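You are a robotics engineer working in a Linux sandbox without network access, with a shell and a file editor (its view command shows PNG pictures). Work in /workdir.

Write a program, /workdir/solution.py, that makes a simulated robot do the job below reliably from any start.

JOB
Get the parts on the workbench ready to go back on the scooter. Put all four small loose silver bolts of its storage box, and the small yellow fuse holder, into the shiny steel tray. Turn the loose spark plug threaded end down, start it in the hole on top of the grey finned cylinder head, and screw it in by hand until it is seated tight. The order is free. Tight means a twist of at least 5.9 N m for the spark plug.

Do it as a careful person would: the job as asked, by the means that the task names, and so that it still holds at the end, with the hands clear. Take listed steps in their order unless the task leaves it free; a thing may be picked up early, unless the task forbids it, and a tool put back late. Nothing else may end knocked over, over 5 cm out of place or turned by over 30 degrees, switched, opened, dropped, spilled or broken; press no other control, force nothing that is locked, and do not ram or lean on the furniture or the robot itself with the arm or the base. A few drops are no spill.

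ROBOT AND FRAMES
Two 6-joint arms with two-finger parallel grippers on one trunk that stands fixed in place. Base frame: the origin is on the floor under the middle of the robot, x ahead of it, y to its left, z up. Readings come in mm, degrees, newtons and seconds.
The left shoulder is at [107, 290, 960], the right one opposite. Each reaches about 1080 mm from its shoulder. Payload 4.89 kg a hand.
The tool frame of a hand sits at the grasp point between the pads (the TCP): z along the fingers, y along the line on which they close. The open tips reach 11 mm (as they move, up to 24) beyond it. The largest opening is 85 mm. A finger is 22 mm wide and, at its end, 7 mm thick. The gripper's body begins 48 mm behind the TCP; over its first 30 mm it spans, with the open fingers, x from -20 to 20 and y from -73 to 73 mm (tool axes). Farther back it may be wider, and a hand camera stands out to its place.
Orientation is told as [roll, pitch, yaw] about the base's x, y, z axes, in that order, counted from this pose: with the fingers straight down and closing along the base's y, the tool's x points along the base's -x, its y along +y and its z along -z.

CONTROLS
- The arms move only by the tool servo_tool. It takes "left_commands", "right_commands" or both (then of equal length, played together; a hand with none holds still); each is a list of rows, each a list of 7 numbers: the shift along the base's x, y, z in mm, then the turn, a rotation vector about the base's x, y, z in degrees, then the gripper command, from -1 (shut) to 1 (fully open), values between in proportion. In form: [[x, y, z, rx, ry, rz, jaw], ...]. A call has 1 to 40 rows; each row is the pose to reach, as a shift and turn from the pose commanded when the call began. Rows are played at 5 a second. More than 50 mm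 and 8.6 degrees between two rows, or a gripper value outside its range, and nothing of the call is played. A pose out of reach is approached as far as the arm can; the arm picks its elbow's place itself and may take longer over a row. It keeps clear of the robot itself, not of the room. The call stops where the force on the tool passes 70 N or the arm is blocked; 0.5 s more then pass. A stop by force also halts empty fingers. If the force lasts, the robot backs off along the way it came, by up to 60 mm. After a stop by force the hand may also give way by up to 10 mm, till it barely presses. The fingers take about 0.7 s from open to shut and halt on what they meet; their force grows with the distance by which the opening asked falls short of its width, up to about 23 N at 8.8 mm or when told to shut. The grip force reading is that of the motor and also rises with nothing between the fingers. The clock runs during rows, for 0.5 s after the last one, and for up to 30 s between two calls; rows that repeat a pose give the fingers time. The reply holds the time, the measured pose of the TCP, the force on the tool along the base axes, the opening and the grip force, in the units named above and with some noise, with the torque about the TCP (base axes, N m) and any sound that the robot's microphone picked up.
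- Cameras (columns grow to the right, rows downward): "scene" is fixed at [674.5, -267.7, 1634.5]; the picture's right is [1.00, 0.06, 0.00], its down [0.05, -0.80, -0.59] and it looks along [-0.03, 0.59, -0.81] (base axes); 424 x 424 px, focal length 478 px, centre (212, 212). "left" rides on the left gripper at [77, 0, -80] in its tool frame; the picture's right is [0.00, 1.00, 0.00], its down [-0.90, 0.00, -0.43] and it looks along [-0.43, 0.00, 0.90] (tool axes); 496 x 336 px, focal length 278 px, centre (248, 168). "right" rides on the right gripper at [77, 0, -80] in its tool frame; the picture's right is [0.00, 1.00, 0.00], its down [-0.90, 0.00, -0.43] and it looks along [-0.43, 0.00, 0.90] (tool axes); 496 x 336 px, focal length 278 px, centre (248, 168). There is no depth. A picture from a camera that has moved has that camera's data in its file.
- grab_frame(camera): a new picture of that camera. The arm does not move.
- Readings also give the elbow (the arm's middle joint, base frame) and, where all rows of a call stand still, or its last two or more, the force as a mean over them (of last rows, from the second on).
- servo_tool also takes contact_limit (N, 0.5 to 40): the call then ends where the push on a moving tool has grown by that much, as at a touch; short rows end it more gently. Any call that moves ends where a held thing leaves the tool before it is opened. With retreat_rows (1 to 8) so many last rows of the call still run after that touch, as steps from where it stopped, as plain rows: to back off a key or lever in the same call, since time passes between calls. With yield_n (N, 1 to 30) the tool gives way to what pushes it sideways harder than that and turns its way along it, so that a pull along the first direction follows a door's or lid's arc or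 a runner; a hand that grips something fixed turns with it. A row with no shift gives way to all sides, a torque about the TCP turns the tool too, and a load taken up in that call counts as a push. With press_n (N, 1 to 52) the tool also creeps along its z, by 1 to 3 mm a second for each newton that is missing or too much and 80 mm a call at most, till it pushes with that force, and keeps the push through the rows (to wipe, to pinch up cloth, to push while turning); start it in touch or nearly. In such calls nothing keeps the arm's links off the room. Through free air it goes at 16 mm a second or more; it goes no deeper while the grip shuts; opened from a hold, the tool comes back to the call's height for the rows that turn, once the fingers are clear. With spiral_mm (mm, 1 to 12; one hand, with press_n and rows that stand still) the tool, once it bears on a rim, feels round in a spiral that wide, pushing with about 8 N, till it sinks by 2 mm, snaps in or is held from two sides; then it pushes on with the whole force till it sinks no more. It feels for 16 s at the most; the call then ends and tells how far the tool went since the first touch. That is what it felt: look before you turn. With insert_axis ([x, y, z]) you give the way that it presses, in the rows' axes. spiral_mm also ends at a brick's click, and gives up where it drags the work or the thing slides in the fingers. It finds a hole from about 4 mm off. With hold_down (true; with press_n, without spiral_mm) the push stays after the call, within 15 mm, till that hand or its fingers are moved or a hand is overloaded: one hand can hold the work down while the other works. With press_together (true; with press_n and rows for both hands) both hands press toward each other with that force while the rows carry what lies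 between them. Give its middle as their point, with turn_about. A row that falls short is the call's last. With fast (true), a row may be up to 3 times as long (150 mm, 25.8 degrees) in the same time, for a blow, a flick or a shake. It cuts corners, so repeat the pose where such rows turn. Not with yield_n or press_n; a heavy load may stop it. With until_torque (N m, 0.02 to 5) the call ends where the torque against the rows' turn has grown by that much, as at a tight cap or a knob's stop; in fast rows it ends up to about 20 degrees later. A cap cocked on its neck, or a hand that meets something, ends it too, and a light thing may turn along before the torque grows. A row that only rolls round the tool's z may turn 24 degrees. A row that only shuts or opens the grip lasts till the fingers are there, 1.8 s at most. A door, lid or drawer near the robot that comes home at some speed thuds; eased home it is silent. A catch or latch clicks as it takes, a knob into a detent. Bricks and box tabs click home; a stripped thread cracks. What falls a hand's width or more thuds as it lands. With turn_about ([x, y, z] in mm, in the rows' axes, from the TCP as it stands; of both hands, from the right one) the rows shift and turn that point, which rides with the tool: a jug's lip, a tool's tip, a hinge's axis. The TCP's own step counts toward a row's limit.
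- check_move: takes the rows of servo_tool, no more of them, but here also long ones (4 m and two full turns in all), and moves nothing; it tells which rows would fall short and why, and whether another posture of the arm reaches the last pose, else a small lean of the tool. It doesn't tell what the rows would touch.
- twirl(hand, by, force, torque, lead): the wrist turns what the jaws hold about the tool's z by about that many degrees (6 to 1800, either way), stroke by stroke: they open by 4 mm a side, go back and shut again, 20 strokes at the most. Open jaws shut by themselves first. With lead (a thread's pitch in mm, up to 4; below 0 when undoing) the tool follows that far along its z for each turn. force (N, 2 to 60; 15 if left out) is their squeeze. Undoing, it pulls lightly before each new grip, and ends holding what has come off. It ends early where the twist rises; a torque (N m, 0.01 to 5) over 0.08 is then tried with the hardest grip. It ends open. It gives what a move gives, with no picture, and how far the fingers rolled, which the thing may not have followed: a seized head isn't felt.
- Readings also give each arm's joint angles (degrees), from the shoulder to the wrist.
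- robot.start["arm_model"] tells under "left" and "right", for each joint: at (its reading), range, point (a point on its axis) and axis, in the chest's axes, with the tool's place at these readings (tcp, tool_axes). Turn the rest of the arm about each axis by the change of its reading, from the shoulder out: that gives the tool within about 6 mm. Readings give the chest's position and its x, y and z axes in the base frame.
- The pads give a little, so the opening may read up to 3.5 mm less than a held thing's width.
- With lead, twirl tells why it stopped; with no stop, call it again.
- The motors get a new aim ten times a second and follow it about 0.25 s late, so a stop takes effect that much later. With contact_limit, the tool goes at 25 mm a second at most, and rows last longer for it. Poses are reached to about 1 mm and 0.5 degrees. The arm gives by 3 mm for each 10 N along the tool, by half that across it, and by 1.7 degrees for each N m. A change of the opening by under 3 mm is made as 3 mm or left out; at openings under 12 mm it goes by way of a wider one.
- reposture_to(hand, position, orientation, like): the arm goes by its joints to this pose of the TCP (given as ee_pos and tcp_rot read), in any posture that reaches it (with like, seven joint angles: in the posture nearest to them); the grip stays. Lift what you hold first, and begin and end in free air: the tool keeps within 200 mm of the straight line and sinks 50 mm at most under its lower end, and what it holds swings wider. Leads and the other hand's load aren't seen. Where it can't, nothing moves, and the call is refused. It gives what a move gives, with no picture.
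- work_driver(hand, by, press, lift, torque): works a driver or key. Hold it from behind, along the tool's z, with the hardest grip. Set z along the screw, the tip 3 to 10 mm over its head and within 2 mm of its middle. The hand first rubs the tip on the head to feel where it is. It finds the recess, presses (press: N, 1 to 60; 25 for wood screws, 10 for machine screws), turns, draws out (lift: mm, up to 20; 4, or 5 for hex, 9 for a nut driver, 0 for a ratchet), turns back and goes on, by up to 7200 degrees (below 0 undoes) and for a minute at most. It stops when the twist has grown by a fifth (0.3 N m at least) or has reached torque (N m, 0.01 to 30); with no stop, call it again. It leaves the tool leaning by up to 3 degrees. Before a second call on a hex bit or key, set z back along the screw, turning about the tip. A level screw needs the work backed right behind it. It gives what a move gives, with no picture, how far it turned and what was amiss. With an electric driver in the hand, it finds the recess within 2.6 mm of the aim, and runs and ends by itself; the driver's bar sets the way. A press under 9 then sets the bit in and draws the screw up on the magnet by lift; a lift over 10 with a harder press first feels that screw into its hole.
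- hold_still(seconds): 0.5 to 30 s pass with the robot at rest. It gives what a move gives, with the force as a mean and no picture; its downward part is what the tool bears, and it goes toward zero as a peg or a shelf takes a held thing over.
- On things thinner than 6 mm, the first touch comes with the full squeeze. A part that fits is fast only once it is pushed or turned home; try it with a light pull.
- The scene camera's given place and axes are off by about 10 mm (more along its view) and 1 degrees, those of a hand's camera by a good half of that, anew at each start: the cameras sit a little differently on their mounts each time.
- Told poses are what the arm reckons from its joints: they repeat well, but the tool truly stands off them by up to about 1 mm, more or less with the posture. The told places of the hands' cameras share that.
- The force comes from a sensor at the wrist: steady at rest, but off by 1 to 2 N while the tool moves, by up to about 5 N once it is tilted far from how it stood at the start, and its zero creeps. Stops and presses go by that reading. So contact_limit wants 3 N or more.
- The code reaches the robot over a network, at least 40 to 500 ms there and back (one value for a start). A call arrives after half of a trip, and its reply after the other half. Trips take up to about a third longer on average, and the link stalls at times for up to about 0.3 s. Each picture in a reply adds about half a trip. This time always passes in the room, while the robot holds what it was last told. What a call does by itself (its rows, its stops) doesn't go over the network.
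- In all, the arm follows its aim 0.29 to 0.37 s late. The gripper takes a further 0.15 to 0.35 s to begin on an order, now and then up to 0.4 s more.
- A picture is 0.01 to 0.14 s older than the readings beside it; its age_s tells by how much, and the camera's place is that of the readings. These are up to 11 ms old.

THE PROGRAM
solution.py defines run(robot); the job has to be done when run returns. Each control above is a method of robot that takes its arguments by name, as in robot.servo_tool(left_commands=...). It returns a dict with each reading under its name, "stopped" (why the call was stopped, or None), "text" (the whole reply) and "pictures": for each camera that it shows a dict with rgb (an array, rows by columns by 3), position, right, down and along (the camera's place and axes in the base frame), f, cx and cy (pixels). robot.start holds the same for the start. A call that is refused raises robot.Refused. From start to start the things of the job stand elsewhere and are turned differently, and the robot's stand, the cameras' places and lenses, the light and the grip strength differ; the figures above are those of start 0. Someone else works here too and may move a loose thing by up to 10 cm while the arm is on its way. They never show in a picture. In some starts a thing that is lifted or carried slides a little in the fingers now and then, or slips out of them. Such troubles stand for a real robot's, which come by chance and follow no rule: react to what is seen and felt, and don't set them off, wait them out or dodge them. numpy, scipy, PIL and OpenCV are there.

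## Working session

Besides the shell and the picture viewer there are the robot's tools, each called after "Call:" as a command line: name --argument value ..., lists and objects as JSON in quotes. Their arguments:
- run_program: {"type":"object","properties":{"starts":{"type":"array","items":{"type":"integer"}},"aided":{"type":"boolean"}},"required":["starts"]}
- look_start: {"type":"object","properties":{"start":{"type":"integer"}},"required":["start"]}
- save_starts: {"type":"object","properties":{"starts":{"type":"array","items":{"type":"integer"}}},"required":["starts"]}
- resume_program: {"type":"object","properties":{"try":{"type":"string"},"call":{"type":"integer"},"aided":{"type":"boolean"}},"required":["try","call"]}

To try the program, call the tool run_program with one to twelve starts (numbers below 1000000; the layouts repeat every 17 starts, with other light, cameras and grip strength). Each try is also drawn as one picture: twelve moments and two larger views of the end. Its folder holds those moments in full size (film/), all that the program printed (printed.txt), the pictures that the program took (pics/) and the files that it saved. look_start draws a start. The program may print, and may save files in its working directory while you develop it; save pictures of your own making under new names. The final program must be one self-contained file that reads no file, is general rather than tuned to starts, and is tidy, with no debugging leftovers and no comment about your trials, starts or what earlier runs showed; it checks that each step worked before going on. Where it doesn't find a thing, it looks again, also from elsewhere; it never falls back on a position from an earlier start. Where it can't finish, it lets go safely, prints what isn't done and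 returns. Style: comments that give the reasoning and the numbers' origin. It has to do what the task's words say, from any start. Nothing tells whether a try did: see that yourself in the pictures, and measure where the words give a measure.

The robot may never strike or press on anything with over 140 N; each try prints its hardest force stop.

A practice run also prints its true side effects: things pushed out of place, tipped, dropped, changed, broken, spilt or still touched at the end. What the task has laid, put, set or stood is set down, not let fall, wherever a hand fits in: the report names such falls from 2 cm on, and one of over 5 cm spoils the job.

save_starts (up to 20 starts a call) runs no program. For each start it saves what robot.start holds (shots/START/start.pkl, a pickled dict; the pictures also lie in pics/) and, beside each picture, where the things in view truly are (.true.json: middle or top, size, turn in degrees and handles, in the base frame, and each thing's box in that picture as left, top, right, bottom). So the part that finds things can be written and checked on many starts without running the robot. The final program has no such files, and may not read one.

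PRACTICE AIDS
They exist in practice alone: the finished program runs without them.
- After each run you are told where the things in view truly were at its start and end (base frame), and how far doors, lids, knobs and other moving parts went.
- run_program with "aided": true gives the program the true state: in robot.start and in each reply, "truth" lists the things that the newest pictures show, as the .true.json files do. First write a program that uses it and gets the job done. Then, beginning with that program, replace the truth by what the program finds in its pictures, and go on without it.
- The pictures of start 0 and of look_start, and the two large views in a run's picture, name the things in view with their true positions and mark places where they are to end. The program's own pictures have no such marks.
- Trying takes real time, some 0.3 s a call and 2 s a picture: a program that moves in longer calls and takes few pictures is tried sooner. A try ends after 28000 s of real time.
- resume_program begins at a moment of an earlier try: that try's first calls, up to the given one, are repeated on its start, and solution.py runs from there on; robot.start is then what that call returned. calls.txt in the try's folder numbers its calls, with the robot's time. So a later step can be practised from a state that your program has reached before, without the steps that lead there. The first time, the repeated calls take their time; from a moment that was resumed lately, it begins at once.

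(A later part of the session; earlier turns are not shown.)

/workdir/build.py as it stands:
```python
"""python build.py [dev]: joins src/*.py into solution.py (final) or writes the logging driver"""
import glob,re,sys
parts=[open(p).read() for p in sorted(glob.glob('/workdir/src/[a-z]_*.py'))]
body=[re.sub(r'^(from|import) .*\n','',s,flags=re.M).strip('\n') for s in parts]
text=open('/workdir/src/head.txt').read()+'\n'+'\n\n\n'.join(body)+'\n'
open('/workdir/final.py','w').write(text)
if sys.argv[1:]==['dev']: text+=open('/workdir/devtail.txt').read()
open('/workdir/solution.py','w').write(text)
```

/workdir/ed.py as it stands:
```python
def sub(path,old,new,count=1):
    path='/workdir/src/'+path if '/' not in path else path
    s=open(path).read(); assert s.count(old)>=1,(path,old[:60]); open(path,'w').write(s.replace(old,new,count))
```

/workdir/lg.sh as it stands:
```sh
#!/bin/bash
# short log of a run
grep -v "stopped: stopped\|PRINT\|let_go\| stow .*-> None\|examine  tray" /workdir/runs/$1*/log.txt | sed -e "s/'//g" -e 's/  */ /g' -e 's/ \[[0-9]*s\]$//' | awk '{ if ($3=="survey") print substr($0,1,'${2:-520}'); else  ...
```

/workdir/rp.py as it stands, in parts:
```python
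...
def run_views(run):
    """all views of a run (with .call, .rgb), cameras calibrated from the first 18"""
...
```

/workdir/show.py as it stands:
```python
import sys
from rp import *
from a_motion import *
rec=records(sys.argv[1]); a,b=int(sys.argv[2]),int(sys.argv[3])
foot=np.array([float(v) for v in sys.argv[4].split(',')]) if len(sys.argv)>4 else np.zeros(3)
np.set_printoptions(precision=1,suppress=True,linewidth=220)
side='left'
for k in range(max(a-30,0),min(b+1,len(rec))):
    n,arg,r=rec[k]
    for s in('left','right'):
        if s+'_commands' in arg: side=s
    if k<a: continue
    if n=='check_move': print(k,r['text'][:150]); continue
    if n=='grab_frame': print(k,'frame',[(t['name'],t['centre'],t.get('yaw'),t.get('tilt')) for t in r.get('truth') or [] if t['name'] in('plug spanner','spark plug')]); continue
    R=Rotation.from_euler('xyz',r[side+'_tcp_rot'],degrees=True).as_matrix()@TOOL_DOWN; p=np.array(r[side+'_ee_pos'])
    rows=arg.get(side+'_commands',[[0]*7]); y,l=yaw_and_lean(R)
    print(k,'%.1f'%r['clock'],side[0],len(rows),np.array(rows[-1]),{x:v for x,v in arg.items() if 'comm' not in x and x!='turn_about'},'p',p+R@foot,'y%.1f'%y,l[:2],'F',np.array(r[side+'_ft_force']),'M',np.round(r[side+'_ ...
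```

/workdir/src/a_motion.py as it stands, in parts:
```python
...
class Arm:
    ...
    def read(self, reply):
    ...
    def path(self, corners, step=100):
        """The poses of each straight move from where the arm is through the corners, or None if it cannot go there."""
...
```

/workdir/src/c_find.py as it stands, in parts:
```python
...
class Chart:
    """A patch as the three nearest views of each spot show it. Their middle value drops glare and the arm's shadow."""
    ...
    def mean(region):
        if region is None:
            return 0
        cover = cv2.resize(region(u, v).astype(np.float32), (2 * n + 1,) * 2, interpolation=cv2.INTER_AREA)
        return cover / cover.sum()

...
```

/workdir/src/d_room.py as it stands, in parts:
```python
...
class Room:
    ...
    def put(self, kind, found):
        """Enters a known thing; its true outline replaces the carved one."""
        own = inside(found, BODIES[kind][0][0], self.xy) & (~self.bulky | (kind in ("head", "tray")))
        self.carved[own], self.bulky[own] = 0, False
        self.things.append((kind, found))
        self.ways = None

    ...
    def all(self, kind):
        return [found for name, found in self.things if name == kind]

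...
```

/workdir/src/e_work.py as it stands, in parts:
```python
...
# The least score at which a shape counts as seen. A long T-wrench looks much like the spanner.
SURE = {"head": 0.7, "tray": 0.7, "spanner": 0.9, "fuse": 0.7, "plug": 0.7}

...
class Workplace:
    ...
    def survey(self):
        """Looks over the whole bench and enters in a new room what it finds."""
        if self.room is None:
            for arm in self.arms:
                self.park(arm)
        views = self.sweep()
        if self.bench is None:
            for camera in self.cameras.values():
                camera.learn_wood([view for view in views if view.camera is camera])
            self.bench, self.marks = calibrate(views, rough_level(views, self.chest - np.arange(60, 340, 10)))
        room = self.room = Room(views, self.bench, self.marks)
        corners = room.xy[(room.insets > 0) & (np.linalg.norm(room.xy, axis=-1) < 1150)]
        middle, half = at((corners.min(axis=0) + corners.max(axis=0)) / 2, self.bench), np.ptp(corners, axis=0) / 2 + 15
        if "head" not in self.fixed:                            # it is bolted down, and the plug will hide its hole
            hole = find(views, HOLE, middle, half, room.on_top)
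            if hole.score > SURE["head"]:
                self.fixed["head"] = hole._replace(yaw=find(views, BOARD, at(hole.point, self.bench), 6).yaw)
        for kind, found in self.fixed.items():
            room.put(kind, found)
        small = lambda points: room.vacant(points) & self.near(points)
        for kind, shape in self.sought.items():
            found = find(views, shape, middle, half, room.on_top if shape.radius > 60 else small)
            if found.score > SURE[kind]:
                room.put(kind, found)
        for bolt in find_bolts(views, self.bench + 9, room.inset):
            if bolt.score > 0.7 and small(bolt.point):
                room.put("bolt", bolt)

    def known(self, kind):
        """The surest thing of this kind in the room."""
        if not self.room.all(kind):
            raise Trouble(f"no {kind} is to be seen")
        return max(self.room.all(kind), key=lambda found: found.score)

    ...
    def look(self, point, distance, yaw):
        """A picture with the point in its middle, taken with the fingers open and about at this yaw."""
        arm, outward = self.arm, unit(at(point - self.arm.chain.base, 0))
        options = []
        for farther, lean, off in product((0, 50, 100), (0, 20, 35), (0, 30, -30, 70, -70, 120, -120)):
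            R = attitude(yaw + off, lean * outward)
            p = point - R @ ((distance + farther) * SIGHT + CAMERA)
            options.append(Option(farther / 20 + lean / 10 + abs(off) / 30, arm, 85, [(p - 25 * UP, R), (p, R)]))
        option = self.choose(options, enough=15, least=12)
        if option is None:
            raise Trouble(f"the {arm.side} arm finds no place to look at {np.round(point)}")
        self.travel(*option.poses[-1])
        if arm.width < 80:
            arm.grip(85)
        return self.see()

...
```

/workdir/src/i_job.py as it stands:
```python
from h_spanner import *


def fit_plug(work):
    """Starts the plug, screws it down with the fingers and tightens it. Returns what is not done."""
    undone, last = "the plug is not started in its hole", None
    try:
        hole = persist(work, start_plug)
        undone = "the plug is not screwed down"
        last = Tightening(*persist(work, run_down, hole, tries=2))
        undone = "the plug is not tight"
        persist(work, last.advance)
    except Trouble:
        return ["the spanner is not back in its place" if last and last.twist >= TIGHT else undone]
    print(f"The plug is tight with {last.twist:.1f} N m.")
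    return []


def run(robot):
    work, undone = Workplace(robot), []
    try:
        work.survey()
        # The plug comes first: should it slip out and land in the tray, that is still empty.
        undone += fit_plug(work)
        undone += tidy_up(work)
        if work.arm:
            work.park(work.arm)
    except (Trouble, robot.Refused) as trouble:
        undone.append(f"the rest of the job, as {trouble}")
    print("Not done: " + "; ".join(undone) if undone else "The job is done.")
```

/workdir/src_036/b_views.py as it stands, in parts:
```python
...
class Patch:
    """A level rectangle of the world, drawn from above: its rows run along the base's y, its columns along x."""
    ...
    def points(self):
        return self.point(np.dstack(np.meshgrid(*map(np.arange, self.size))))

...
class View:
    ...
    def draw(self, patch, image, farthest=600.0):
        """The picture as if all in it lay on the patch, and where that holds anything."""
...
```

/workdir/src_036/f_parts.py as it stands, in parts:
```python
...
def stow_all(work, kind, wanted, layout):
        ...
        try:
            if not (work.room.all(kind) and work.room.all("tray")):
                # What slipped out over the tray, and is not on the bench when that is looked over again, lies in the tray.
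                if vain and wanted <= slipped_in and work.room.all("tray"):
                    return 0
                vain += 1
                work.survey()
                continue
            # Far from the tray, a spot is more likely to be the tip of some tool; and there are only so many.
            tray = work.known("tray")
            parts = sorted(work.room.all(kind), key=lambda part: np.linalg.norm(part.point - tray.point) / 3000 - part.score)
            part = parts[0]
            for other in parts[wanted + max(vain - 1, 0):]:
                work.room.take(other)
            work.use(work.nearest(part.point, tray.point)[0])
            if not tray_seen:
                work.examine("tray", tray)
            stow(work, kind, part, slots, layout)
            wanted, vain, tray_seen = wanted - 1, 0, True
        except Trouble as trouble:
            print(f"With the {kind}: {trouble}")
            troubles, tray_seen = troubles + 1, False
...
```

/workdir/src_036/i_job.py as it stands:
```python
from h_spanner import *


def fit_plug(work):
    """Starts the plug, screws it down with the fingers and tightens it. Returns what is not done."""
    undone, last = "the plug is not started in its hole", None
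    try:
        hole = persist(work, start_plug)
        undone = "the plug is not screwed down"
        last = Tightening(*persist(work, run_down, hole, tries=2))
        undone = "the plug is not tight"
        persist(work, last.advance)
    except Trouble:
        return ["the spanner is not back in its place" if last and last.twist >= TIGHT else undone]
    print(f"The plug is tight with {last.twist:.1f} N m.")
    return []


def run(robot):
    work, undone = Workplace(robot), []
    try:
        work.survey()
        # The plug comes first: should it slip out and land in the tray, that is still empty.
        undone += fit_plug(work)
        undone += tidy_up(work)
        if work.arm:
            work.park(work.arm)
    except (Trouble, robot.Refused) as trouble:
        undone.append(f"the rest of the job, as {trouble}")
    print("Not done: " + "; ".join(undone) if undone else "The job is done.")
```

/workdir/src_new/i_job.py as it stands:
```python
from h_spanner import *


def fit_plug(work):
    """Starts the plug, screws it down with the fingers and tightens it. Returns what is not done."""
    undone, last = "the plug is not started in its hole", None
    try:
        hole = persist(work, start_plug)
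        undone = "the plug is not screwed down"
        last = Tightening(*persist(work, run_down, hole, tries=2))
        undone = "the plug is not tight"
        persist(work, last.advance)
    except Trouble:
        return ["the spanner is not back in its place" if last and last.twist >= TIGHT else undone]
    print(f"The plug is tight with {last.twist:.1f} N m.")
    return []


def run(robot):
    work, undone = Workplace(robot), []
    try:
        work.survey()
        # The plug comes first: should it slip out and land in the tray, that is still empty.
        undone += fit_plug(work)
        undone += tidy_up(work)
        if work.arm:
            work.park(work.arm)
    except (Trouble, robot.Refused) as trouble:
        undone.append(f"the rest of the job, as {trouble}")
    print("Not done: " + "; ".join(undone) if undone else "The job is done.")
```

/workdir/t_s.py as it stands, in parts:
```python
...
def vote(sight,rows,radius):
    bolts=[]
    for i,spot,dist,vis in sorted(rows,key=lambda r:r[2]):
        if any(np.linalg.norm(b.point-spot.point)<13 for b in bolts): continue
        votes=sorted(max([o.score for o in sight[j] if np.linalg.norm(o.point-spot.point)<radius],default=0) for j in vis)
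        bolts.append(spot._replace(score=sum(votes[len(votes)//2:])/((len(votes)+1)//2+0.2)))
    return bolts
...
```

View /workdir/v/tips.png

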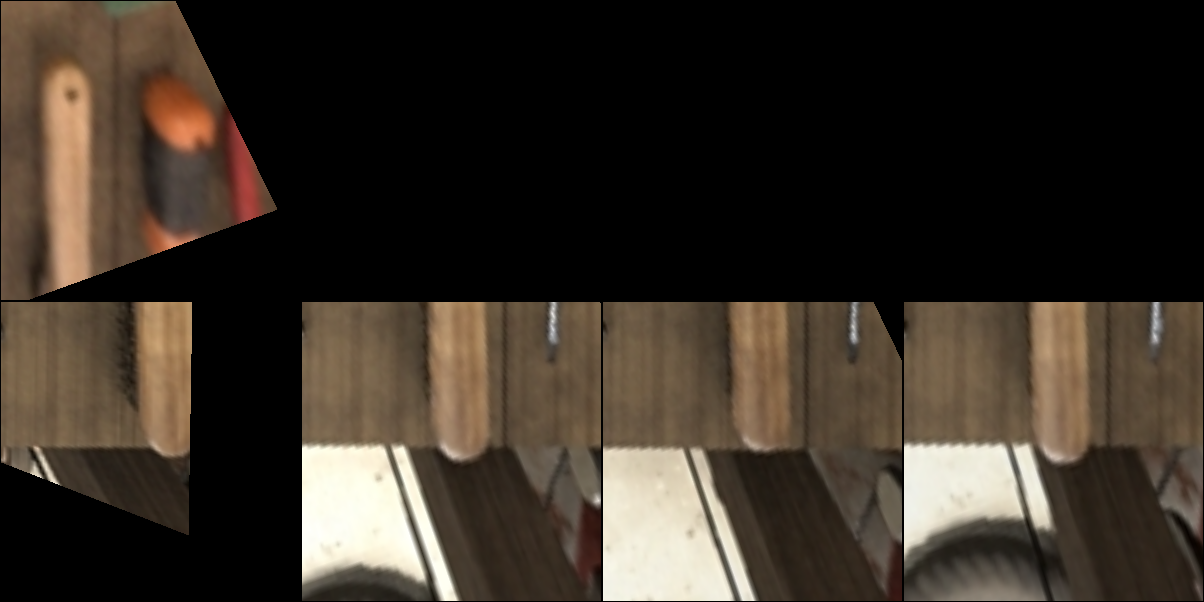

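```bash
cd /workdir && cat > t_c.py <<'E'
from rp import *
from i_job import *
import re,sys,os
from PIL import Image
ims=[]
for run in sorted(os.path.basename(p) for p in glob.glob('runs/03[4-6]*')):
    L=open(f'runs/{run}/log.txt').read()
    ex=re.findall(r'#(\d+) examine +bolt F\(.*?\) -> F\(\S+ \[(.*?)\]',L)
    if not ex: continue
    V,b,m,T=run_views(run); out=[]
    for n,pt in ex:
        v=max((v for v in V if v.call<=int(n)),key=lambda v:v.call); p=np.array(pt.split(),float)
        ok=any(t['name']=='box bolt' and np.linalg.norm((t['centre']-p)[:2])<12 for t in v.truth or [])
        c=Chart([v],Patch(p,18,0.6)); r=np.linalg.norm(c.patch.points()-p,axis=-1)<7
        out.append('%s w%.2f r%.2f s%.2f'%('T' if ok else 'FALSE',np.percentile(c.warmth[r],20),c.rough[r].mean(),c.light[r].std()))
        ims.append(v.draw(Patch(p,18,0.4),v.rgb)[0][::-1])
    print(run[4:],' | '.join(out),flush=True)
ims+=[ims[0]*0]*(-len(ims)%12)
Image.fromarray(np.clip(np.vstack([np.hstack(ims[i:i+12]) for i in range(0,len(ims),12)]),0,255).astype(np.uint8)).save('v/bolts.png')
E
python t_c.py
```

```text
start13 T w-0.34 r0.16 s0.26 | T w-0.33 r0.16 s0.26 | T w-0.30 r0.16 s0.18 | T w-0.28 r0.21 s0.28
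start6 T w-0.24 r0.21 s0.32 | T w-0.22 r0.19 s0.28 | T w-0.35 r0.24 s0.35 | FALSE w-0.20 r0.15 s0.22 | FALSE w-0.20 r0.15 s0.21 | FALSE w-0.20 r0.15 s0.21 | FALSE w-0.20 r0.14 s0.18 | FALSE w-0.21 r0.12 s0.20 | FALSE w-0.32 r0.18 s0.38 | FALSE w-0.21 r0.14 s0.21 | FALSE w-0.23 r0.12 s0.17 | FALSE w-0.21 r0.12 s0.21 | FALSE w-0.32 r0.18 s0.39
start1 T w-0.30 r0.13 s0.22 | T w-0.33 r0.13 s0.22 | T w-0.31 r0.21 s0.40 | T w-0.27 r0.22 s0.40 | T w-0.34 r0.21 s0.32
start2 T w-0.29 r0.14 s0.25 | T w-0.31 r0.15 s0.25 | T w-0.27 r0.16 s0.23 | T w-0.31 r0.15 s0.27
start3 T w-0.28 r0.20 s0.26 | T w-0.33 r0.16 s0.28 | T w-0.33 r0.16 s0.26 | T w-0.27 r0.23 s0.37
start4 T w-0.28 r0.12 s0.23 | T w-0.35 r0.13 s0.21 | T w-0.27 r0.21 s0.29 | T w-0.30 r0.21 s0.31
start5 T w-0.28 r0.20 s0.42 | T w-0.29 r0.21 s0.29 | T w-0.31 r0.18 s0.32 | FALSE w-0.46 r0.27 s0.44
start7 T w-0.31 r0.24 s0.24 | T w-0.30 r0.12 s0.20 | T w-0.32 r0.11 s0.19 | T w-0.29 r0.22 s0.32
start10 T w-0.30 r0.13 s0.24 | T w-0.26 r0.19 s0.32 | T w-0.29 r0.13 s0.24 | T w-0.30 r0.23 s0.39
start11 T w-0.33 r0.24 s0.29 | T w-0.37 r0.14 s0.24 | T w-0.38 r0.12 s0.20 | T w-0.41 r0.26 s0.38
start12 T w-0.22 r0.20 s0.31 | T w-0.20 r0.17 s0.26 | T w-0.41 r0.18 s0.34 | T w-0.41 r0.14 s0.25
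start14 T w-0.19 r0.20 s0.30 | T w-0.21 r0.18 s0.27 | T w-0.33 r0.25 s0.31 | T w-0.32 r0.25 s0.38
start15 T w-0.31 r0.27 s0.42 | T w-0.25 r0.21 s0.30 | T w-0.25 r0.21 s0.30 | FALSE w-0.13 r0.15 s0.32 | FALSE w-0.24 r0.16 s0.30 | FALSE w-0.21 r0.14 s0.27
start16 T w-0.35 r0.15 s0.26 | T w-0.34 r0.20 s0.31 | T w-0.37 r0.16 s0.24 | T w-0.33 r0.23 s0.37
start8 T w-0.32 r0.13 s0.24 | T w-0.34 r0.14 s0.23 | T w-0.32 r0.26 s0.35 | T w-0.43 r0.27 s0.39
start9 T w-0.34 r0.19 s0.26 | T w-0.37 r0.19 s0.28 | T w-0.43 r0.26 s0.39 | T w-0.42 r0.27 s0.43
```

View /workdir/v/bolts.png

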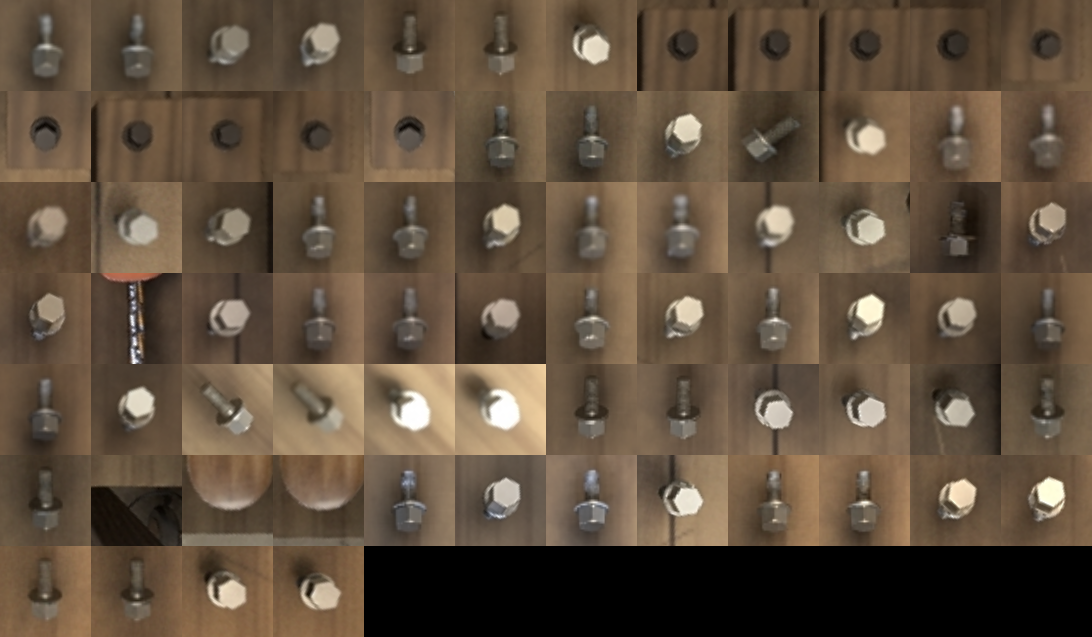

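```bash
cd /workdir && cat >> t_s.py <<'E'
R=[];F=[]
for name,T,sight,rows,pos in D:
    if 'parts tray' not in T: print(name,'no tray'); continue
    tray=np.array(T['parts tray'][0]['centre']); true=[np.array(t['centre']) for t in T.get('box bolt',[])]
    for b in vote(sight,rows,9):
        d=np.linalg.norm((b.point-tray)[:2])
        if d<80 or b.score<0.5: continue
        if any(np.linalg.norm((t['centre']-b.point)[:2])<r for n,r in(('fuse holder',40),('spark plug',40)) for t in T.get(n,[])): continue
        (R if any(np.linalg.norm((t-b.point)[:2])<12 for t in true) else F).append((round(b.score-d/2500,2),int(d),round(b.score,2)))
print(sorted(R)[:10]); print(sorted(F)[::-1][:10])
E
python t_s.py | tail -n 2
```

```text
[(np.float64(0.73), 268, 0.83), (np.float64(0.73), 269, 0.83), (np.float64(0.75), 400, 0.91), (np.float64(0.75), 403, 0.91), (np.float64(0.77), 347, 0.91), (np.float64(0.77), 347, 0.91), (np.float64(0.79), 294, 0.91), (np.float64(0.79), 361, 0.94), (np.float64(0.79), 401, 0.95), (np.float64(0.8), 345, 0.94)]
[(np.float64(0.51), 818, 0.83), (np.float64(0.51), 324, 0.64), (np.float64(0.47), 801, 0.79), (np.float64(0.44), 975, 0.83), (np.float64(0.44), 975, 0.83), (np.float64(0.34), 744, 0.64)]
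```

```bash
cd /workdir && ./lg.sh 036_start9 400 | tail -n 22; grep -a PRINT runs/036_start9/log.txt
```

```text
 675.2 #373 pick Opt(0.4 left 38 [334.6 411.9 825.8] yaw -81 lean [0. 0.]) (4,25) !! Trouble the fingers closed to 0 mm at [335. 412. 826.]
 675.2 #373 stow fuse F(1.03 [336. 405. 809.7] 281) ((21,18),(21,0)) 89.2 !! Trouble the fingers closed to 0 mm at [335. 412. 826.]
 692.6 #410 examine fuse F(0.93 [335.5 406. 809.7] 279) !! Trouble the left arm finds no place to look at [240. 396. 810.]
 692.6 #410 stow fuse F(0.93 [335.5 406. 809.7] 279) ((21,18),(21,0)) 89.2 !! Trouble the left arm finds no place to look at [240. 396. 810.]
 787.6 #479 survey 799.6823899161027 [(head, F(1.08 [650. 169.5 897.7] 0)), (standing plug, F(1.00 [649.5 169.7 897.7] 0)), (tray, F(1.00 [449.5 80. 824.7] 90)), (spanner, F(1.17 [728.5 465. 810.7] 89)), (fuse, F(1.00 [240.5 393.5 809.7] 311)), (bolt, F(0.95 [318.9 71.7 808.7] 89)), (bolt, F(0.91 [305.2 249. 808.7] None)), (bolt, F(0.91 [311.4 287.6 808.7] None)), (bolt, F(0.95 [350.4 -7.7 808.7] 
 837.6 #504 examine fuse F(1.00 [240.5 393.5 809.7] 311) -> F(1.08 [241. 394. 809.7] 315)
 848.3 #513 pick Opt(4.3 left 38 [241.7 394.5 827.8] yaw 143 lean [-12. 9.]) (4,25) -> None
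 861.9 #523 set_down [431.4 113.6 832.1] 6 -> True
 883.7 #538 examine bolt F(0.95 [318.9 71.7 808.7] 89) -> F(1.00 [319.6 72. 808.7] 89)
 894.7 #546 pick Opt(0.2 left 36 [319.6 72. 825.8] yaw -91 lean [0. 0.]) (4,25) -> None
 908.5 #556 set_down [432. 37.8 829.8] 6 -> True
 920.8 #565 examine bolt F(0.95 [350.4 -7.7 808.7] 92) -> F(1.00 [349. -8. 808.7] 89)
 931.0 #572 pick Opt(0.2 left 36 [349. -8. 825.8] yaw -91 lean [0. 0.]) (4,25) -> None
 945.1 #582 set_down [468. 37.5 830.1] 6 -> True
 957.6 #591 examine bolt F(0.91 [305.2 249. 808.7] None) -> F(1.00 [309.7 245. 808.7] None)
 969.3 #600 pick Opt(0.1 left 36 [309.7 245. 825.8] yaw -65 lean [0. 0.]) (4,25) -> None
 982.5 #610 set_down [466.6 121.1 829.8] 6 -> True
 995.8 #619 examine bolt F(0.91 [311.4 287.6 808.7] None) -> F(1.00 [315.2 284.3 808.7] None)
1004.6 #625 pick Opt(0.0 left 36 [315.2 284.3 825.8] yaw -28 lean [0. 0.]) (4,25) -> None
1017.3 #635 set_down [467.7 79.8 829.1] 6 -> True
1024.9 #641 tidy_up -> ()
1031.0 #642 END
 646.1 #352 PRINT The plug is tight with 7.3 N m.
 675.2 #373 PRINT With the fuse: the fingers closed to 0 mm at [335. 412. 826.]
 692.6 #410 PRINT With the fuse: the left arm finds no place to look at [240. 396. 810.]
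1031.0 #642 PRINT The job is done.
```

```bash
cd /workdir && python - <<'E'
from ed import sub
sub('e_work.py','''            if bolt.score > 0.7 and small(bolt.point):
                room.put("bolt", bolt)
''','''            # The farther from the tray, the more likely a grey spot is the tip of some tool.
            score = bolt.score - sum(np.linalg.norm(bolt.point - tray.point) for tray in room.all("tray")) / 2500
            if score > 0.6 and small(bolt.point):
                room.put("bolt", bolt._replace(score=score))
''')
sub('f_parts.py','''            # Far from the tray, a spot is more likely to be the tip of some tool; and there are only so many.
            tray = work.known("tray")
            parts = sorted(work.room.all(kind), key=lambda part: np.linalg.norm(part.point - tray.point) / 3000 - part.score)
            part = parts[0]
            for other in parts[wanted + max(vain - 1, 0):]:
''','''            tray, part = work.known("tray"), work.known(kind)
            # There are only so many, so the least sure of the others are something else.
            for other in sorted(work.room.all(kind), key=lambda other: -other.score)[wanted + max(vain - 1, 0):]:
''')
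sub('e_work.py','(0, 20, 35), (0, 30, -30, 70, -70, 120, -120))','(0, 20, 35, -20), (0, 30, -30, 70, -70, 120, -120, 180))')
sub('e_work.py','farther / 20 + lean / 10','farther / 20 + abs(lean) / 10')
sub('e_work.py','"plug": 0.7}','"plug": 0.85}')
E
python build.py dev && python -c "import solution"
```

```text
(no output)
```

Call:
run_program --starts '[10,11]' --aided true

```text
start 10: the program ran to its end; ended at 1050 s after 548 calls; force stops 0; side effects: none; picture: runs/042_start10/film.png
truly, at the start (base frame, mm): box bolt middle [500.0, -257.0, 807.0], turned -93.0 degrees; parts tray middle [600.0, -115.0, 812.0], turned 167.0 degrees; box bolt middle [470.0, -177.0, 807.0], turned -96.0 degrees; box bolt middle [486.0, 14.0, 811.0], turned 101.0 degrees; box bolt middle [485.0, 210.0, 811.0], turned 83.0 degrees; fuse holder middle [559.0, 51.0, 806.0], turned -59.0 degrees; cylinder head middle [800.0, -80.0, 849.0], turned -90.0 degrees; spark plug middle [566.0, -20.0, 808.0], turned -90.0 degrees; scooter battery middle [820.0, -300.0, 850.0], turned -15.0 degrees; 8 mm T-wrench middle [715.0, -352.0, 806.0], turned 0.0 degrees; drive case cover middle [700.0, 169.0, 813.0], turned -90.0 degrees
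truly, at the end (base frame, mm): box bolt middle [646.0, -104.0, 811.0], turned 169.0 degrees; parts tray middle [600.0, -115.0, 812.0], turned 167.0 degrees; box bolt middle [564.0, -88.0, 810.0], turned 10.0 degrees; box bolt middle [636.0, -143.0, 815.0], turned 129.0 degrees; box bolt middle [604.0, -94.0, 815.0], turned 5.0 degrees; fuse holder middle [575.0, -127.0, 810.0], turned -13.0 degrees; cylinder head middle [800.0, -80.0, 849.0], turned -90.0 degrees
truly, parts that move: left bench drawer slides from 0 (shut) to 340 (open) mm: 0 at the start, 0 to 0 on the way, 0 at the end
The plug is tight with 7.8 N m.
With the bolt: the fingers closed to 0 mm at [ 470. -177.  826.]
The job is done.

start 11: the program ran to its end; ended at 467 s after 240 calls; force stops 0; side effects: none; picture: runs/042_start11/film.png
truly, at the start (base frame, mm): box bolt middle [350.0, -307.0, 807.0], turned -93.0 degrees; parts tray middle [450.0, -220.0, 812.0], turned -90.0 degrees; box bolt middle [320.0, -227.0, 807.0], turned -96.0 degrees; box bolt middle [303.0, 35.0, 811.0], turned -102.0 degrees; box bolt middle [373.0, -144.0, 811.0], turned -133.0 degrees; fuse holder middle [365.0, 16.0, 806.0], turned -2.0 degrees; cylinder head middle [650.0, -130.0, 849.0], turned -90.0 degrees; spark plug middle [416.0, -70.0, 808.0], turned -90.0 degrees; drive case cover middle [550.0, 119.0, 813.0], turned -90.0 degrees; 8 mm T-wrench middle [565.0, -402.0, 806.0], turned 0.0 degrees; scooter battery middle [670.0, -350.0, 850.0], turned -15.0 degrees; plug spanner middle [740.0, 157.0, 811.0], turned 0.0 degrees
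truly, at the end (base frame, mm): box bolt middle [350.0, -307.0, 807.0], turned -93.0 degrees; parts tray middle [450.0, -220.0, 812.0], turned -90.0 degrees; box bolt middle [320.0, -227.0, 807.0], turned -96.0 degrees; box bolt middle [303.0, 35.0, 811.0], turned -102.0 degrees; box bolt middle [373.0, -144.0, 811.0], turned -133.0 degrees; fuse holder middle [365.0, 18.0, 806.0], turned -2.0 degrees; cylinder head middle [650.0, -130.0, 849.0], turned -90.0 degrees; spark plug middle [338.0, -74.0, 833.0], turned -163.0 degrees; drive case cover middle [550.0, 119.0, 813.0], turned -90.0 degrees; scooter battery middle [670.0, -350.0, 850.0], turned -15.0 degrees; 8 mm T-wrench middle [565.0, -402.0, 806.0], turned 0.0 degrees
truly, parts that move: left bench drawer slides from 0 (shut) to 340 (open) mm: 0 at the start, 0 to 0 on the way, 0 at the end
Trouble: it slipped out of the right hand at [392. -70. 872.]
Trouble: the right arm fell short of [326. -85. 987.]
While laying down: the right arm fell short of [326. -85. 897.]
With the fuse: the right arm fell short of [326. -86. 874.]
With the fuse: the right arm has no clear way to [ 350. -480. 1150.]
With the fuse: the right arm has no clear way to [ 350. -480. 1150.]
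With the fuse: the right arm has no clear way to [ 350. -480. 1150.]
With the bolt: the right arm has no clear way to [ 350. -480. 1150.]
With the bolt: the right arm has no clear way to [ 350. -480. 1150.]
With the bolt: the right arm has no clear way to [ 350. -480. 1150.]
Not done: the plug is not started in its hole; fuse holder not in the tray: 1; bolts not in the tray: 4; the rest of the job, as the right arm has no clear way to [ 350. -480. 1150.]
```

```bash
cd /workdir && ./lg.sh 042_start11 300 | head -30; python show.py 042_start11 88 104; python show.py 042_start11 176 240 | grep -v "every row"; ./lg.sh 042_start10 100 | grep -a "stand_up\|fit_s\|lay_\|set_down\|start_th"
```

```text
 111.4 #71 survey 799.4160533114792 [(head, F(1.10 [ 650. -129. 897.4] 0)), (tray, F(1.06 [ 449.5 -218.5 824.4] 90)), (spanner, F(1.21 [739.5 158.5 810.4] 90)), (fuse, F(0.95 [348.5 18. 809.4] -1)), (plug, F(1.06 [416.5 -68.5 808.4] 1)), (bolt, F(0.91 [ 372. -142.9 808.4] None)), (bolt, F(0.86 [ 319
 166.1 #85 sight_hole (,,) [ 650. -129. 897.4] -> ([ 649.7 -129.5 897.9],0.6)
 172.2 #89 examine plug F(1.06 [416.5 -68.5 808.4] 1) -> F(1.21 [418. -69. 808.4] 1)
 193.1 #98 pick Opt(6.6 right 30 [392.9 -69.4 824.6] yaw -179 lean [45. 0.8]) (8,13) -> None
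 201.0 #101 stand_up Hold([70.6 -0.1 70.8] [28.7 0. 53.6]) ([ 637.7 -142.1 980.6],) !! Lost it slipped out of the right hand at [392. -70. 872.]
 201.0 #101 start_thread [ 649.7 -129.5 897.4] Hold([70.6 -0.1 70.8] [28.7 0. 53.6]) !! Lost it slipped out of the right hand at [392. -70. 872.]
 306.4 #170 survey 799.4160533114792 [(head, F(1.10 [ 650. -129. 897.4] 0)), (tray, F(1.05 [ 449.5 -218.5 824.4] 90)), (spanner, F(1.22 [740.5 157.5 810.4] 90)), (fuse, F(0.77 [349. 20. 809.4] 4)), (plug, F(1.01 [365. -8.5 808.4] 288)), (bolt, F(0.91 [ 371.8 -143.6 808.4] None)), (bolt, F(0.86 [ 349
 360.3 #183 sight_hole (,,) [ 650. -129. 897.4] -> ([ 649.7 -129.4 898. ],0.6)
 370.4 #188 examine plug F(1.01 [365. -8.5 808.4] 288) -> F(1.20 [363.5 -6.5 808.4] 286)
 387.0 #197 pick Opt(0.3 right 36 [365.7 -14.2 825.5] yaw 106 lean [0. 0.]) (9,21) -> None
 406.2 #207 set_down [329.6 -52. 825.5] -> True
 406.2 #207 lay_plug_out F(1.20 [363.5 -6.5 808.4] 286) [ 649.7 -129.4 897.4] -> F(1.00 [330. -60. 808.4] 453)
 416.7 #213 examine plug F(1.00 [330. -60. 808.4] 453) -> F(1.18 [324.5 -60.5 808.4] 94)
 435.5 #220 pick Opt(6.6 right 30 [326.3 -85.6 824.6] yaw -86 lean [-3.1 44.9]) (8,13) -> None
 452.3 #227 stand_up Hold([70.8 0.6 70.6] [28.5 0. 53.4]) ([ 637.2 -142. 980.3],) !! Trouble the right arm fell short of [326. -85. 987.]
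 452.3 #227 start_thread [ 649.7 -129.4 897.4] Hold([70.8 0.6 70.6] [28.5 0. 53.4]) !! Trouble the right arm fell short of [326. -85. 987.]
 456.2 #230 set_down [326.4 -85.3 825.1] !! Trouble the right arm fell short of [326. -85. 897.]
 466.4 #240 tidy_up -> (fuse holder not in the tray: 1,bolts not in the tray: 4)
 466.4 #240 END
88 172.2 r 1 [0 0 0 0 0 0 0] {'seconds': 0.5} p [407.8 -68.5 909.3] y1.0 [ 0.4 -0.1] F [ 1.1 -0.2 -0.2] M [0.04, 0.14, -0.01] w 85.2 
89 frame [('spark plug', [416.0, -70.0, 808.0], -90.0, 90), ('plug spanner', [740.0, 157.0, 811.0], 0.0, 94)]
90 every row is in reach
91 182.3 r 26 [-13.4  -0.8 -41.9 -56.3  -9.9 152.1  -0.3] {} p [394.1 -69.1 867.1] y162.4 [40.4  0.5] F [0.2 1.4 2.1] M [-0.11, 0.21, -0.15] w 30.4 
92 183.9 r 3 [ -1.2  -0.3  -4.5 -12.4  -4.7  13.7  -0.3] {} p [392.4 -69.4 862.8] y-179.0 [45.2  0.8] F [-0.1  0.5  1.4] M [0.01, 0.13, -0.07] w 30.4 
93 185.3 r 1 [  0.5  -0.  -10.2  -0.    0.2   0.   -0.3] {} p [393.2 -69.7 852.1] y-179.1 [44.8  1. ] F [0.1 1.1 0.8] M [-0.07, 0.1, -0.12] w 30.4 
94 186.5 r 1 [-0.3  0.3  0.5 -0.3 -0.2  0.  -0.3] {} p [392.7 -68.6 853.2] y-178.8 [44.9  0.5] F [-0.2  0.8  1. ] M [-0.03, 0.07, -0.1] w 30.4 
95 187.7 r 1 [ 0.2 -0.8 -0.6  0.4 -0.1 -0.  -0.3] {} p [393.8 -69.5 853. ] y-179.0 [45.1  0.9] F [0.1 1.2 1.4] M [-0.07, 0.14, -0.14] w 30.4 
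96 188.9 r 1 [-0.9  0.1 -0.4 -0.1  0.1 -0.1 -0.3] {} p [392.4 -69.6 852. ] y-179.1 [45.1  0.8] F [-0.5  0.8  1.9] M [-0.02, 0.13, -0.1] w 30.4 
97 191.3 r 7 [  0.5   0.2 -27.4  -0.1   0.1   0.   -0.3] {'contact_limit': 4} p [392.8 -68.9 824.8] y-179.1 [45.1  0.8] F [0.2 0.4 1.1] M [0.02, 0.12, -0.05] w 30.4 
98 193.1 r 1 [ 0.  0.  0.  0.  0.  0. -1.] {} p [392.8 -68.9 824.9] y-179.1 [45.1  0.8] F [ 0.4 -0.1  1.1] M [0.06, 0.11, 0.0] w 10.5 
99 every row is in reach
100 every row is in reach
101 201.0 r 40 [  0.    0.   47.   76.3  64.9 -77.5  -1. ] {} p [392.5 -69.5 871.7] y119.7 [-22.6  39. ] F [ 2.3 -1.7  0.4] M [0.11, 0.19, 0.12] w 0.0 STOP
102 202.3 r 1 [ 0.  0. 20. -0.  0. -0. -1.] {} p [392.7 -69.7 892.2] y119.7 [-22.6  39. ] F [ 2.9 -0.8 -0.8] M [0.13, 0.32, 0.22] w 0.0 
103 207.5 r 21 [ -42.7 -410.3  257.8  -46.9   26.8 -112.4   -1. ] {} p [ 350.  -479.8 1149.8] y-0.2 [0.2 0.1] F [ 1.5 -0.4 -0.3] M [0.05, 0.21, -0.01] w 0.0 
104 209.1 r 3 [ 81.1  81.9 -49.3  -0.1  17.7   0.2   1. ] {} p [ 430.9 -397.4 1100.3] y0.4 [-18.   -0.5] F [ 1.  -1.1 -0.9] M [0.13, 0.16, -0.03] w 85.2 
177 352.4 r 16 [  -0.9   -0.3    0.1    0.4   -0.  -119.8    1. ] {} p [ 649.6 -129.2  980.1] y26.3 [-0.  -0.4] F [ 0.3 -1.  -0.2] M [0.14, 0.02, -0.01] w 85.2 
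178 353.8 r 1 [0 0 0 0 0 0 0] {'seconds': 0.5} p [ 649.6 -129.2  980.1] y26.4 [-0.  -0.4] F [ 0.2 -0.9  0. ] M [0.13, 0.02, -0.01] w 85.2 
179 frame [('plug spanner', [740.0, 157.0, 811.0], 0.0, 94), ('spark plug', [365.0, -8.0, 812.0], -160.0, 77)]
181 359.0 r 16 [   0.4    0.8   -0.3    0.3   -0.5 -120.1    1. ] {} p [ 649.8 -128.8  979.8] y-93.9 [-0.1 -0.2] F [ 0.3  0.1 -0.2] M [-0.02, 0.02, 0.0] w 85.2 
182 360.3 r 1 [0 0 0 0 0 0 0] {'seconds': 0.5} p [ 650.  -128.7  979.7] y-93.9 [-0.  -0.2] F [0.5 0.2 0. ] M [-0.03, 0.06, 0.01] w 85.2 
183 frame [('plug spanner', [740.0, 157.0, 811.0], 0.0, 94), ('spark plug', [365.0, -8.0, 812.0], -160.0, 77)]
185 367.0 r 21 [-227.9   90.   -57.2    0.1    0.3  163.1    1. ] {} p [422.3 -38.9 922.1] y69.1 [-0.1  0. ] F [ 0.7 -0.7 -0.4] M [0.12, 0.08, 0.0] w 85.2 
186 369.0 r 5 [-54.5  21.6 -13.2  -0.   -0.1  38.9   1. ] {} p [367.7 -17.5 909.1] y108.1 [ 0.2 -0.2] F [ 1.3 -0.5  0.1] M [0.08, 0.17, 0.0] w 85.2 
187 370.4 r 1 [0 0 0 0 0 0 0] {'seconds': 0.5} p [367.8 -17.5 909.2] y108.0 [ 0.  -0.1] F [ 1.  -0.5  0. ] M [0.07, 0.14, 0.01] w 85.2 
188 frame [('spark plug', [365.0, -8.0, 812.0], -160.0, 77), ('plug spanner', [740.0, 157.0, 811.0], 0.0, 94)]
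191 378.0 r 2 [ -2.1   3.3 -45.7   0.1   0.   -2.   -0.2] {} p [365.3 -14.1 863.6] y106.0 [-0.  -0.2] F [ 0.3 -0.4 -0.1] M [0.06, 0.02, 0.01] w 36.3 
192 379.2 r 1 [  0.4  -0.1 -10.1   0.2  -0.    0.   -0.2] {} p [365.5 -13.9 853.4] y106.0 [0.1 0.1] F [ 0.7 -0.2  0.1] M [0.02, 0.09, 0.01] w 36.3 
193 380.4 r 1 [ 0.2 -0.3  0.1 -0.1  0.1  0.  -0.2] {} p [365.7 -13.9 853.4] y106.0 [0.2 0.2] F [ 0.8 -0.5  0.1] M [0.06, 0.1, 0.01] w 36.3 
194 382.8 r 7 [  0.   -0.3 -27.9  -0.2   0.2   0.   -0.2] {'contact_limit': 4} p [366.5 -14.1 826. ] y106.0 [-0.1 -0.3] F [ 0.1 -0.7  0.4] M [0.1, -0.01, 0.01] w 36.3 
195 384.6 r 1 [ 0.  0.  0.  0.  0.  0. -1.] {} p [366.6 -14.2 825.9] y106.0 [-0.6 -0.1] F [ 0.3 -0.7  0. ] M [0.09, 0.01, 0.01] w 16.1 
196 385.9 r 1 [ 0.   0.   3.   0.1 -0.6 -0.  -1. ] {} p [366.4 -14.1 828.7] y106.0 [0.2 0.2] F [ 0.9 -0.4 -0.9] M [0.05, 0.12, 0.0] w 16.1 
197 387.0 r 1 [  0.  -18.    0.   -0.2   0.2   0.   -1. ] {} p [366.4 -32.7 828.6] y106.0 [0.2 0.2] F [ 0.5 -0.3 -0.1] M [0.03, 0.08, 0.0] w 16.1 
198 388.4 r 1 [ 0.  0. 20. -0.  0.  0. -1.] {} p [365.9 -32.8 848.3] y106.0 [ 0.1 -0.2] F [ 0.6 -0.7 -1. ] M [0.08, 0.07, -0.01] w 16.1 
199 393.6 r 21 [ -30.5  -16.1    0.3    0.1   -0.3 -162.    -1. ] {} p [335.3 -48.9 848.8] y-55.7 [-0.2 -0. ] F [ 0.8 -0.1 -0.9] M [0.03, 0.1, 0.0] w 16.1 
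200 395.4 r 4 [ -5.7  -3.1  -0.2  -0.   -0.2 -31.2  -1. ] {} p [329.8 -51.9 848.5] y-86.8 [ 0.1 -0.3] F [ 1.2  0.6 -0.2] M [-0.08, 0.15, -0.01] w 16.1 
201 396.7 r 1 [-0.2 -0.1 -1.   0.3  0.1 -0.1 -1. ] {} p [329.6 -51.4 847.5] y-87.1 [-0.   0.2] F [1.4 0.1 0. ] M [-0.01, 0.18, 0.01] w 16.1 
202 398.5 r 4 [ -0.   -0.6 -14.   -0.2  -0.    0.2  -1. ] {'contact_limit': 4} p [329.4 -52.3 833.7] y-87.1 [-0.   0.2] F [ 0.8 -0.6 -0.5] M [0.09, 0.1, 0.02] w 16.1 
203 400.7 r 8 [  0.2   0.3 -14.2  -0.2  -0.    0.2  -1. ] {'contact_limit': 4} p [329.7 -52.  825.7] y-86.6 [-0.3 -0.2] F [0.2 0.1 0.3] M [0.01, -0.01, 0.01] w 16.1 STOP
204 402.0 r 1 [0 0 0 0 0 0 0] {'seconds': 0.5} p [329.6 -52.  825.7] y-86.6 [-0.3 -0.2] F [ 0.5 -0.3  0.5] M [0.05, 0.05, 0.02] w 16.1 
205 403.2 r 1 [ 0.   0.   1.5  0.2 -0.3 -0.3 -1. ] {} p [329.5 -52.1 827.2] y-87.1 [ 0.4 -0.1] F [ 0.1 -0.4 -0.5] M [0.05, -0.01, 0.0] w 16.1 
206 405.0 r 1 [ 0.   0.   0.   0.   0.   0.  -0.3] {} p [329.5 -52.1 827.2] y-87.1 [ 0.4 -0.1] F [ 0.3 -0.5  0. ] M [0.05, 0.02, 0.01] w 28.8 
207 406.2 r 1 [ 0.   0.  45.   0.1  0.4  0.2 -0.3] {} p [329.6 -52.  872.6] y-86.6 [-0.   0.3] F [ 0.8 -0.1 -0.2] M [0.0, 0.1, -0.01] w 28.8 
209 412.2 r 21 [  0.8 -15.7  33.1  -0.   -0.5 164.1  -0.3] {} p [330.7 -67.9 905.6] y77.3 [-0.   0.3] F [ 0.1 -0.6  0.2] M [0.07, 0.01, -0.01] w 28.8 
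210 413.6 r 2 [-0.2 -1.3  3.3 -0.3 -0.1 15.8 -0.3] {} p [330.2 -68.8 909. ] y93.1 [ 0.2 -0.1] F [ 1.2 -0.4 -0.5] M [0.05, 0.16, -0.01] w 28.8 
211 415.4 r 1 [0. 0. 0. 0. 0. 0. 1.] {} p [330.5 -69.1 908.6] y93.0 [ 0.2 -0.1] F [ 1.4 -0.7 -0.3] M [0.1, 0.19, 0.0] w 85.2 
212 416.7 r 1 [0 0 0 0 0 0 0] {'seconds': 0.5} p [330.5 -69.1 908.6] y93.0 [ 0.2 -0.1] F [ 1.5 -0.4 -0.3] M [0.05, 0.21, 0.0] w 85.2 
213 frame [('spark plug', [325.0, -63.0, 808.0], 4.0, 90)]
215 427.1 r 26 [  -3.8  -14.8  -41.3    6.    56.1 -151.6   -0.3] {} p [326.6 -83.9 867.2] y-67.4 [-2.7 40.2] F [ 3.1 -0.3  0. ] M [0.03, 0.31, 0.29] w 30.1 
216 428.7 r 3 [ -0.3  -1.7  -4.6   3.8  12.9 -13.6  -0.3] {} p [326.4 -85.8 862.6] y-85.6 [-3.2 44.8] F [ 2.4 -1.   0.5] M [0.04, 0.22, 0.26] w 30.1 
217 429.9 r 1 [ -0.1   0.2 -10.    0.1   0.2  -0.3  -0.3] {} p [325.7 -85.6 852.8] y-86.2 [-3.1 45.1] F [ 2.5 -1.2  0.4] M [0.06, 0.22, 0.26] w 30.1 
218 431.1 r 1 [ 0.6  0.  -0.2 -0.2 -0.2  0.2 -0.3] {} p [326.3 -86.  852.6] y-86.2 [-3.1 45.1] F [ 2.5 -1.1  1.3] M [-0.04, 0.21, 0.26] w 30.1 
219 433.7 r 8 [ -0.    0.4 -28.   -0.2  -0.2   0.2  -0.3] {'contact_limit': 4} p [326.4 -85.3 824.8] y-86.0 [-2.9 44.8] F [ 2.6 -0.7  0.3] M [0.03, 0.25, 0.29] w 30.1 
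220 435.5 r 1 [ 0.  0.  0.  0.  0.  0. -1.] {} p [326.4 -85.3 825.1] y-85.6 [-3.3 44.8] F [ 2.2 -1.1  2.2] M [0.07, 0.3, 0.31] w 10.5 
223 445.6 r 40 [  0.    0.   41.6 -58.  -81.6  77.5  -1. ] {} p [326.7 -84.6 866.3] y15.3 [43.5 11.8] F [0.4 0.1 1. ] M [-0.01, 0.16, -0.02] w 10.5 
224 448.4 r 9 [-0.3 -0.7  0.4 -0.2 -0.1 31.1 -1. ] {} p [326.4 -85.4 866.6] y46.6 [31.4 32.6] F [1.5 0.4 0.5] M [-0.08, 0.19, 0.07] w 10.5 
225 449.9 r 3 [  0.   0. 120.   0.  -0.   0.  -1.] {} p [326.3 -85.4 866.5] y46.6 [31.4 32.5] F [1.5 0.4 0.6] M [-0.1, 0.2, 0.07] w 10.5 
226 451.1 r 3 [  0.1   0.  120.1   0.1  -0.1   0.1  -1. ] {} p [326.3 -85.4 866.5] y46.6 [31.4 32.5] F [1.5 0.4 0.7] M [-0.11, 0.2, 0.07] w 10.5 
227 452.3 r 3 [  0.1   0.  120.1   0.1  -0.1   0.1  -1. ] {} p [326.3 -85.4 866.5] y46.6 [31.4 32.5] F [1.6 0.4 0.7] M [-0.1, 0.22, 0.09] w 10.5 
228 453.7 r 1 [ 0.   0.  30.6  0.  -0.  -0.  -1. ] {} p [326.3 -85.4 866.5] y46.6 [31.4 32.5] F [1.5 0.4 0.5] M [-0.08, 0.19, 0.07] w 10.5 
229 454.9 r 1 [ 0.   0.  30.6  0.  -0.  -0.  -1. ] {} p [326.3 -85.4 866.5] y46.6 [31.4 32.5] F [1.7 0.5 0.5] M [-0.1, 0.21, 0.08] w 10.5 
230 456.2 r 1 [ 0.   0.  30.6  0.  -0.  -0.  -1. ] {} p [326.3 -85.4 866.5] y46.6 [31.4 32.5] F [1.6 0.4 0.5] M [-0.09, 0.21, 0.08] w 10.5 
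231 458.0 r 13 [  0.    0.  -51.4   0.   -0.   -0.   -1. ] {'contact_limit': 4} p [326.3 -85.3 855.7] y46.5 [31.5 32.6] F [2.4 0.9 2.1] M [-0.03, 0.17, 0.1] w 10.5 STOP
232 459.6 r 1 [ 0.   0.   0.   0.   0.   0.  -0.4] {} p [326.2 -85.3 855.7] y46.5 [31.5 32.6] F [1.8 0.5 1.1] M [-0.11, 0.23, 0.1] w 23.9 
233 460.8 r 1 [ 0.   0.  45.  -0.   0.   0.  -0.4] {} p [326.2 -85.5 864. ] y46.5 [31.5 32.6] F [1.6 0.3 0.7] M [-0.05, 0.19, 0.07] w 23.9 
234 right hand would fall short: row 1, 2, 3, 4, 5, 6, 7, 8, 9, 10, 11, 12, 13 (row 1: the arm would meet the robot's body; short by 21.0 mm and 5.0 degre
235 right hand would fall short: row 1, 2, 3, 4, 5, 6, 7, 8, 9, 10, 11, 12, 13, 14, 15, 16 (row 1: the arm would meet the robot's body; short by 18.0 mm a
236 right hand would fall short: row 1, 2, 3, 4, 5, 6, 7, 8, 9 (row 1: the arm would meet the robot's body; short by 30.0 mm and 6.0 degrees; another post
238 464.0 r 1 [ 0.   0.  10.  -0.   0.   0.  -0.4] {} p [326.2 -85.4 864. ] y46.5 [31.5 32.6] F [ 1.6 -0.2  0.7] M [-0.01, 0.18, 0.1] w 23.9 
239 465.2 r 1 [ 0.  -0.1 10.  -0.   0.   0.  -0.4] {} p [326.2 -85.4 864. ] y46.5 [31.5 32.6] F [1.6 0.1 0.9] M [-0.05, 0.2, 0.09] w 23.9 
240 466.4 r 1 [ 0.  -0.1 10.  -0.   0.   0.  -0.4] {} p [326.2 -85.4 864. ] y46.5 [31.5 32.6] F [ 1.5 -0.3  0.8] M [0.0, 0.18, 0.11] w 23.9 
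 193.7 #108 set_down [458. -90. 826.] -> True
 193.7 #108 lay_plug_out F(1.14 [567.5 -19. 808.9] -1) [799.8 -79.7 897.9] -> F(1.00 [450. -90. 808.9] 0)
 236.8 #127 stand_up Hold([70.3 -0.7 71.1] [29.2 -0. 53.8]) ([787.9 -92. 981.7],) -> None
 255.3 #137 start_thread [799.8 -79.7 897.9] Hold([70.3 -0.7 71.1] [29.2 -0. 53.8]) -> True
 630.2 #307 stand_up Hold([92. 0.2 39.2] [84.6 0. 58.8]) ([ 779.9 -86.5 1068.7],) -> None
 647.0 #316 fit_socket Hold([92. 0.2 39.2] [84.6 0. 58.8]) [799.9 -80.1 897.9] 93.5 -> 3.5
 739.5 #358 set_down [870.9 182.1 824.1] -> True
 739.5 #358 lay_spanner Hold([92. 0.2 39.2] [86.5 0. 54.2]) F(1.21 [890. 206.5 810.9] 90) -> None
 791.7 #389 set_down [ 554.9 -121.9 830.6] 6 -> True
 874.9 #440 set_down [ 636.4 -140.4 829.7] 6 -> True
 917.5 #468 set_down [ 644.3 -105.2 829.2] 6 -> True
 977.5 #505 set_down [562.1 -88.1 830.3] 6 -> True
1033.4 #540 set_down [603.2 -97.1 829.3] 6 -> True
```

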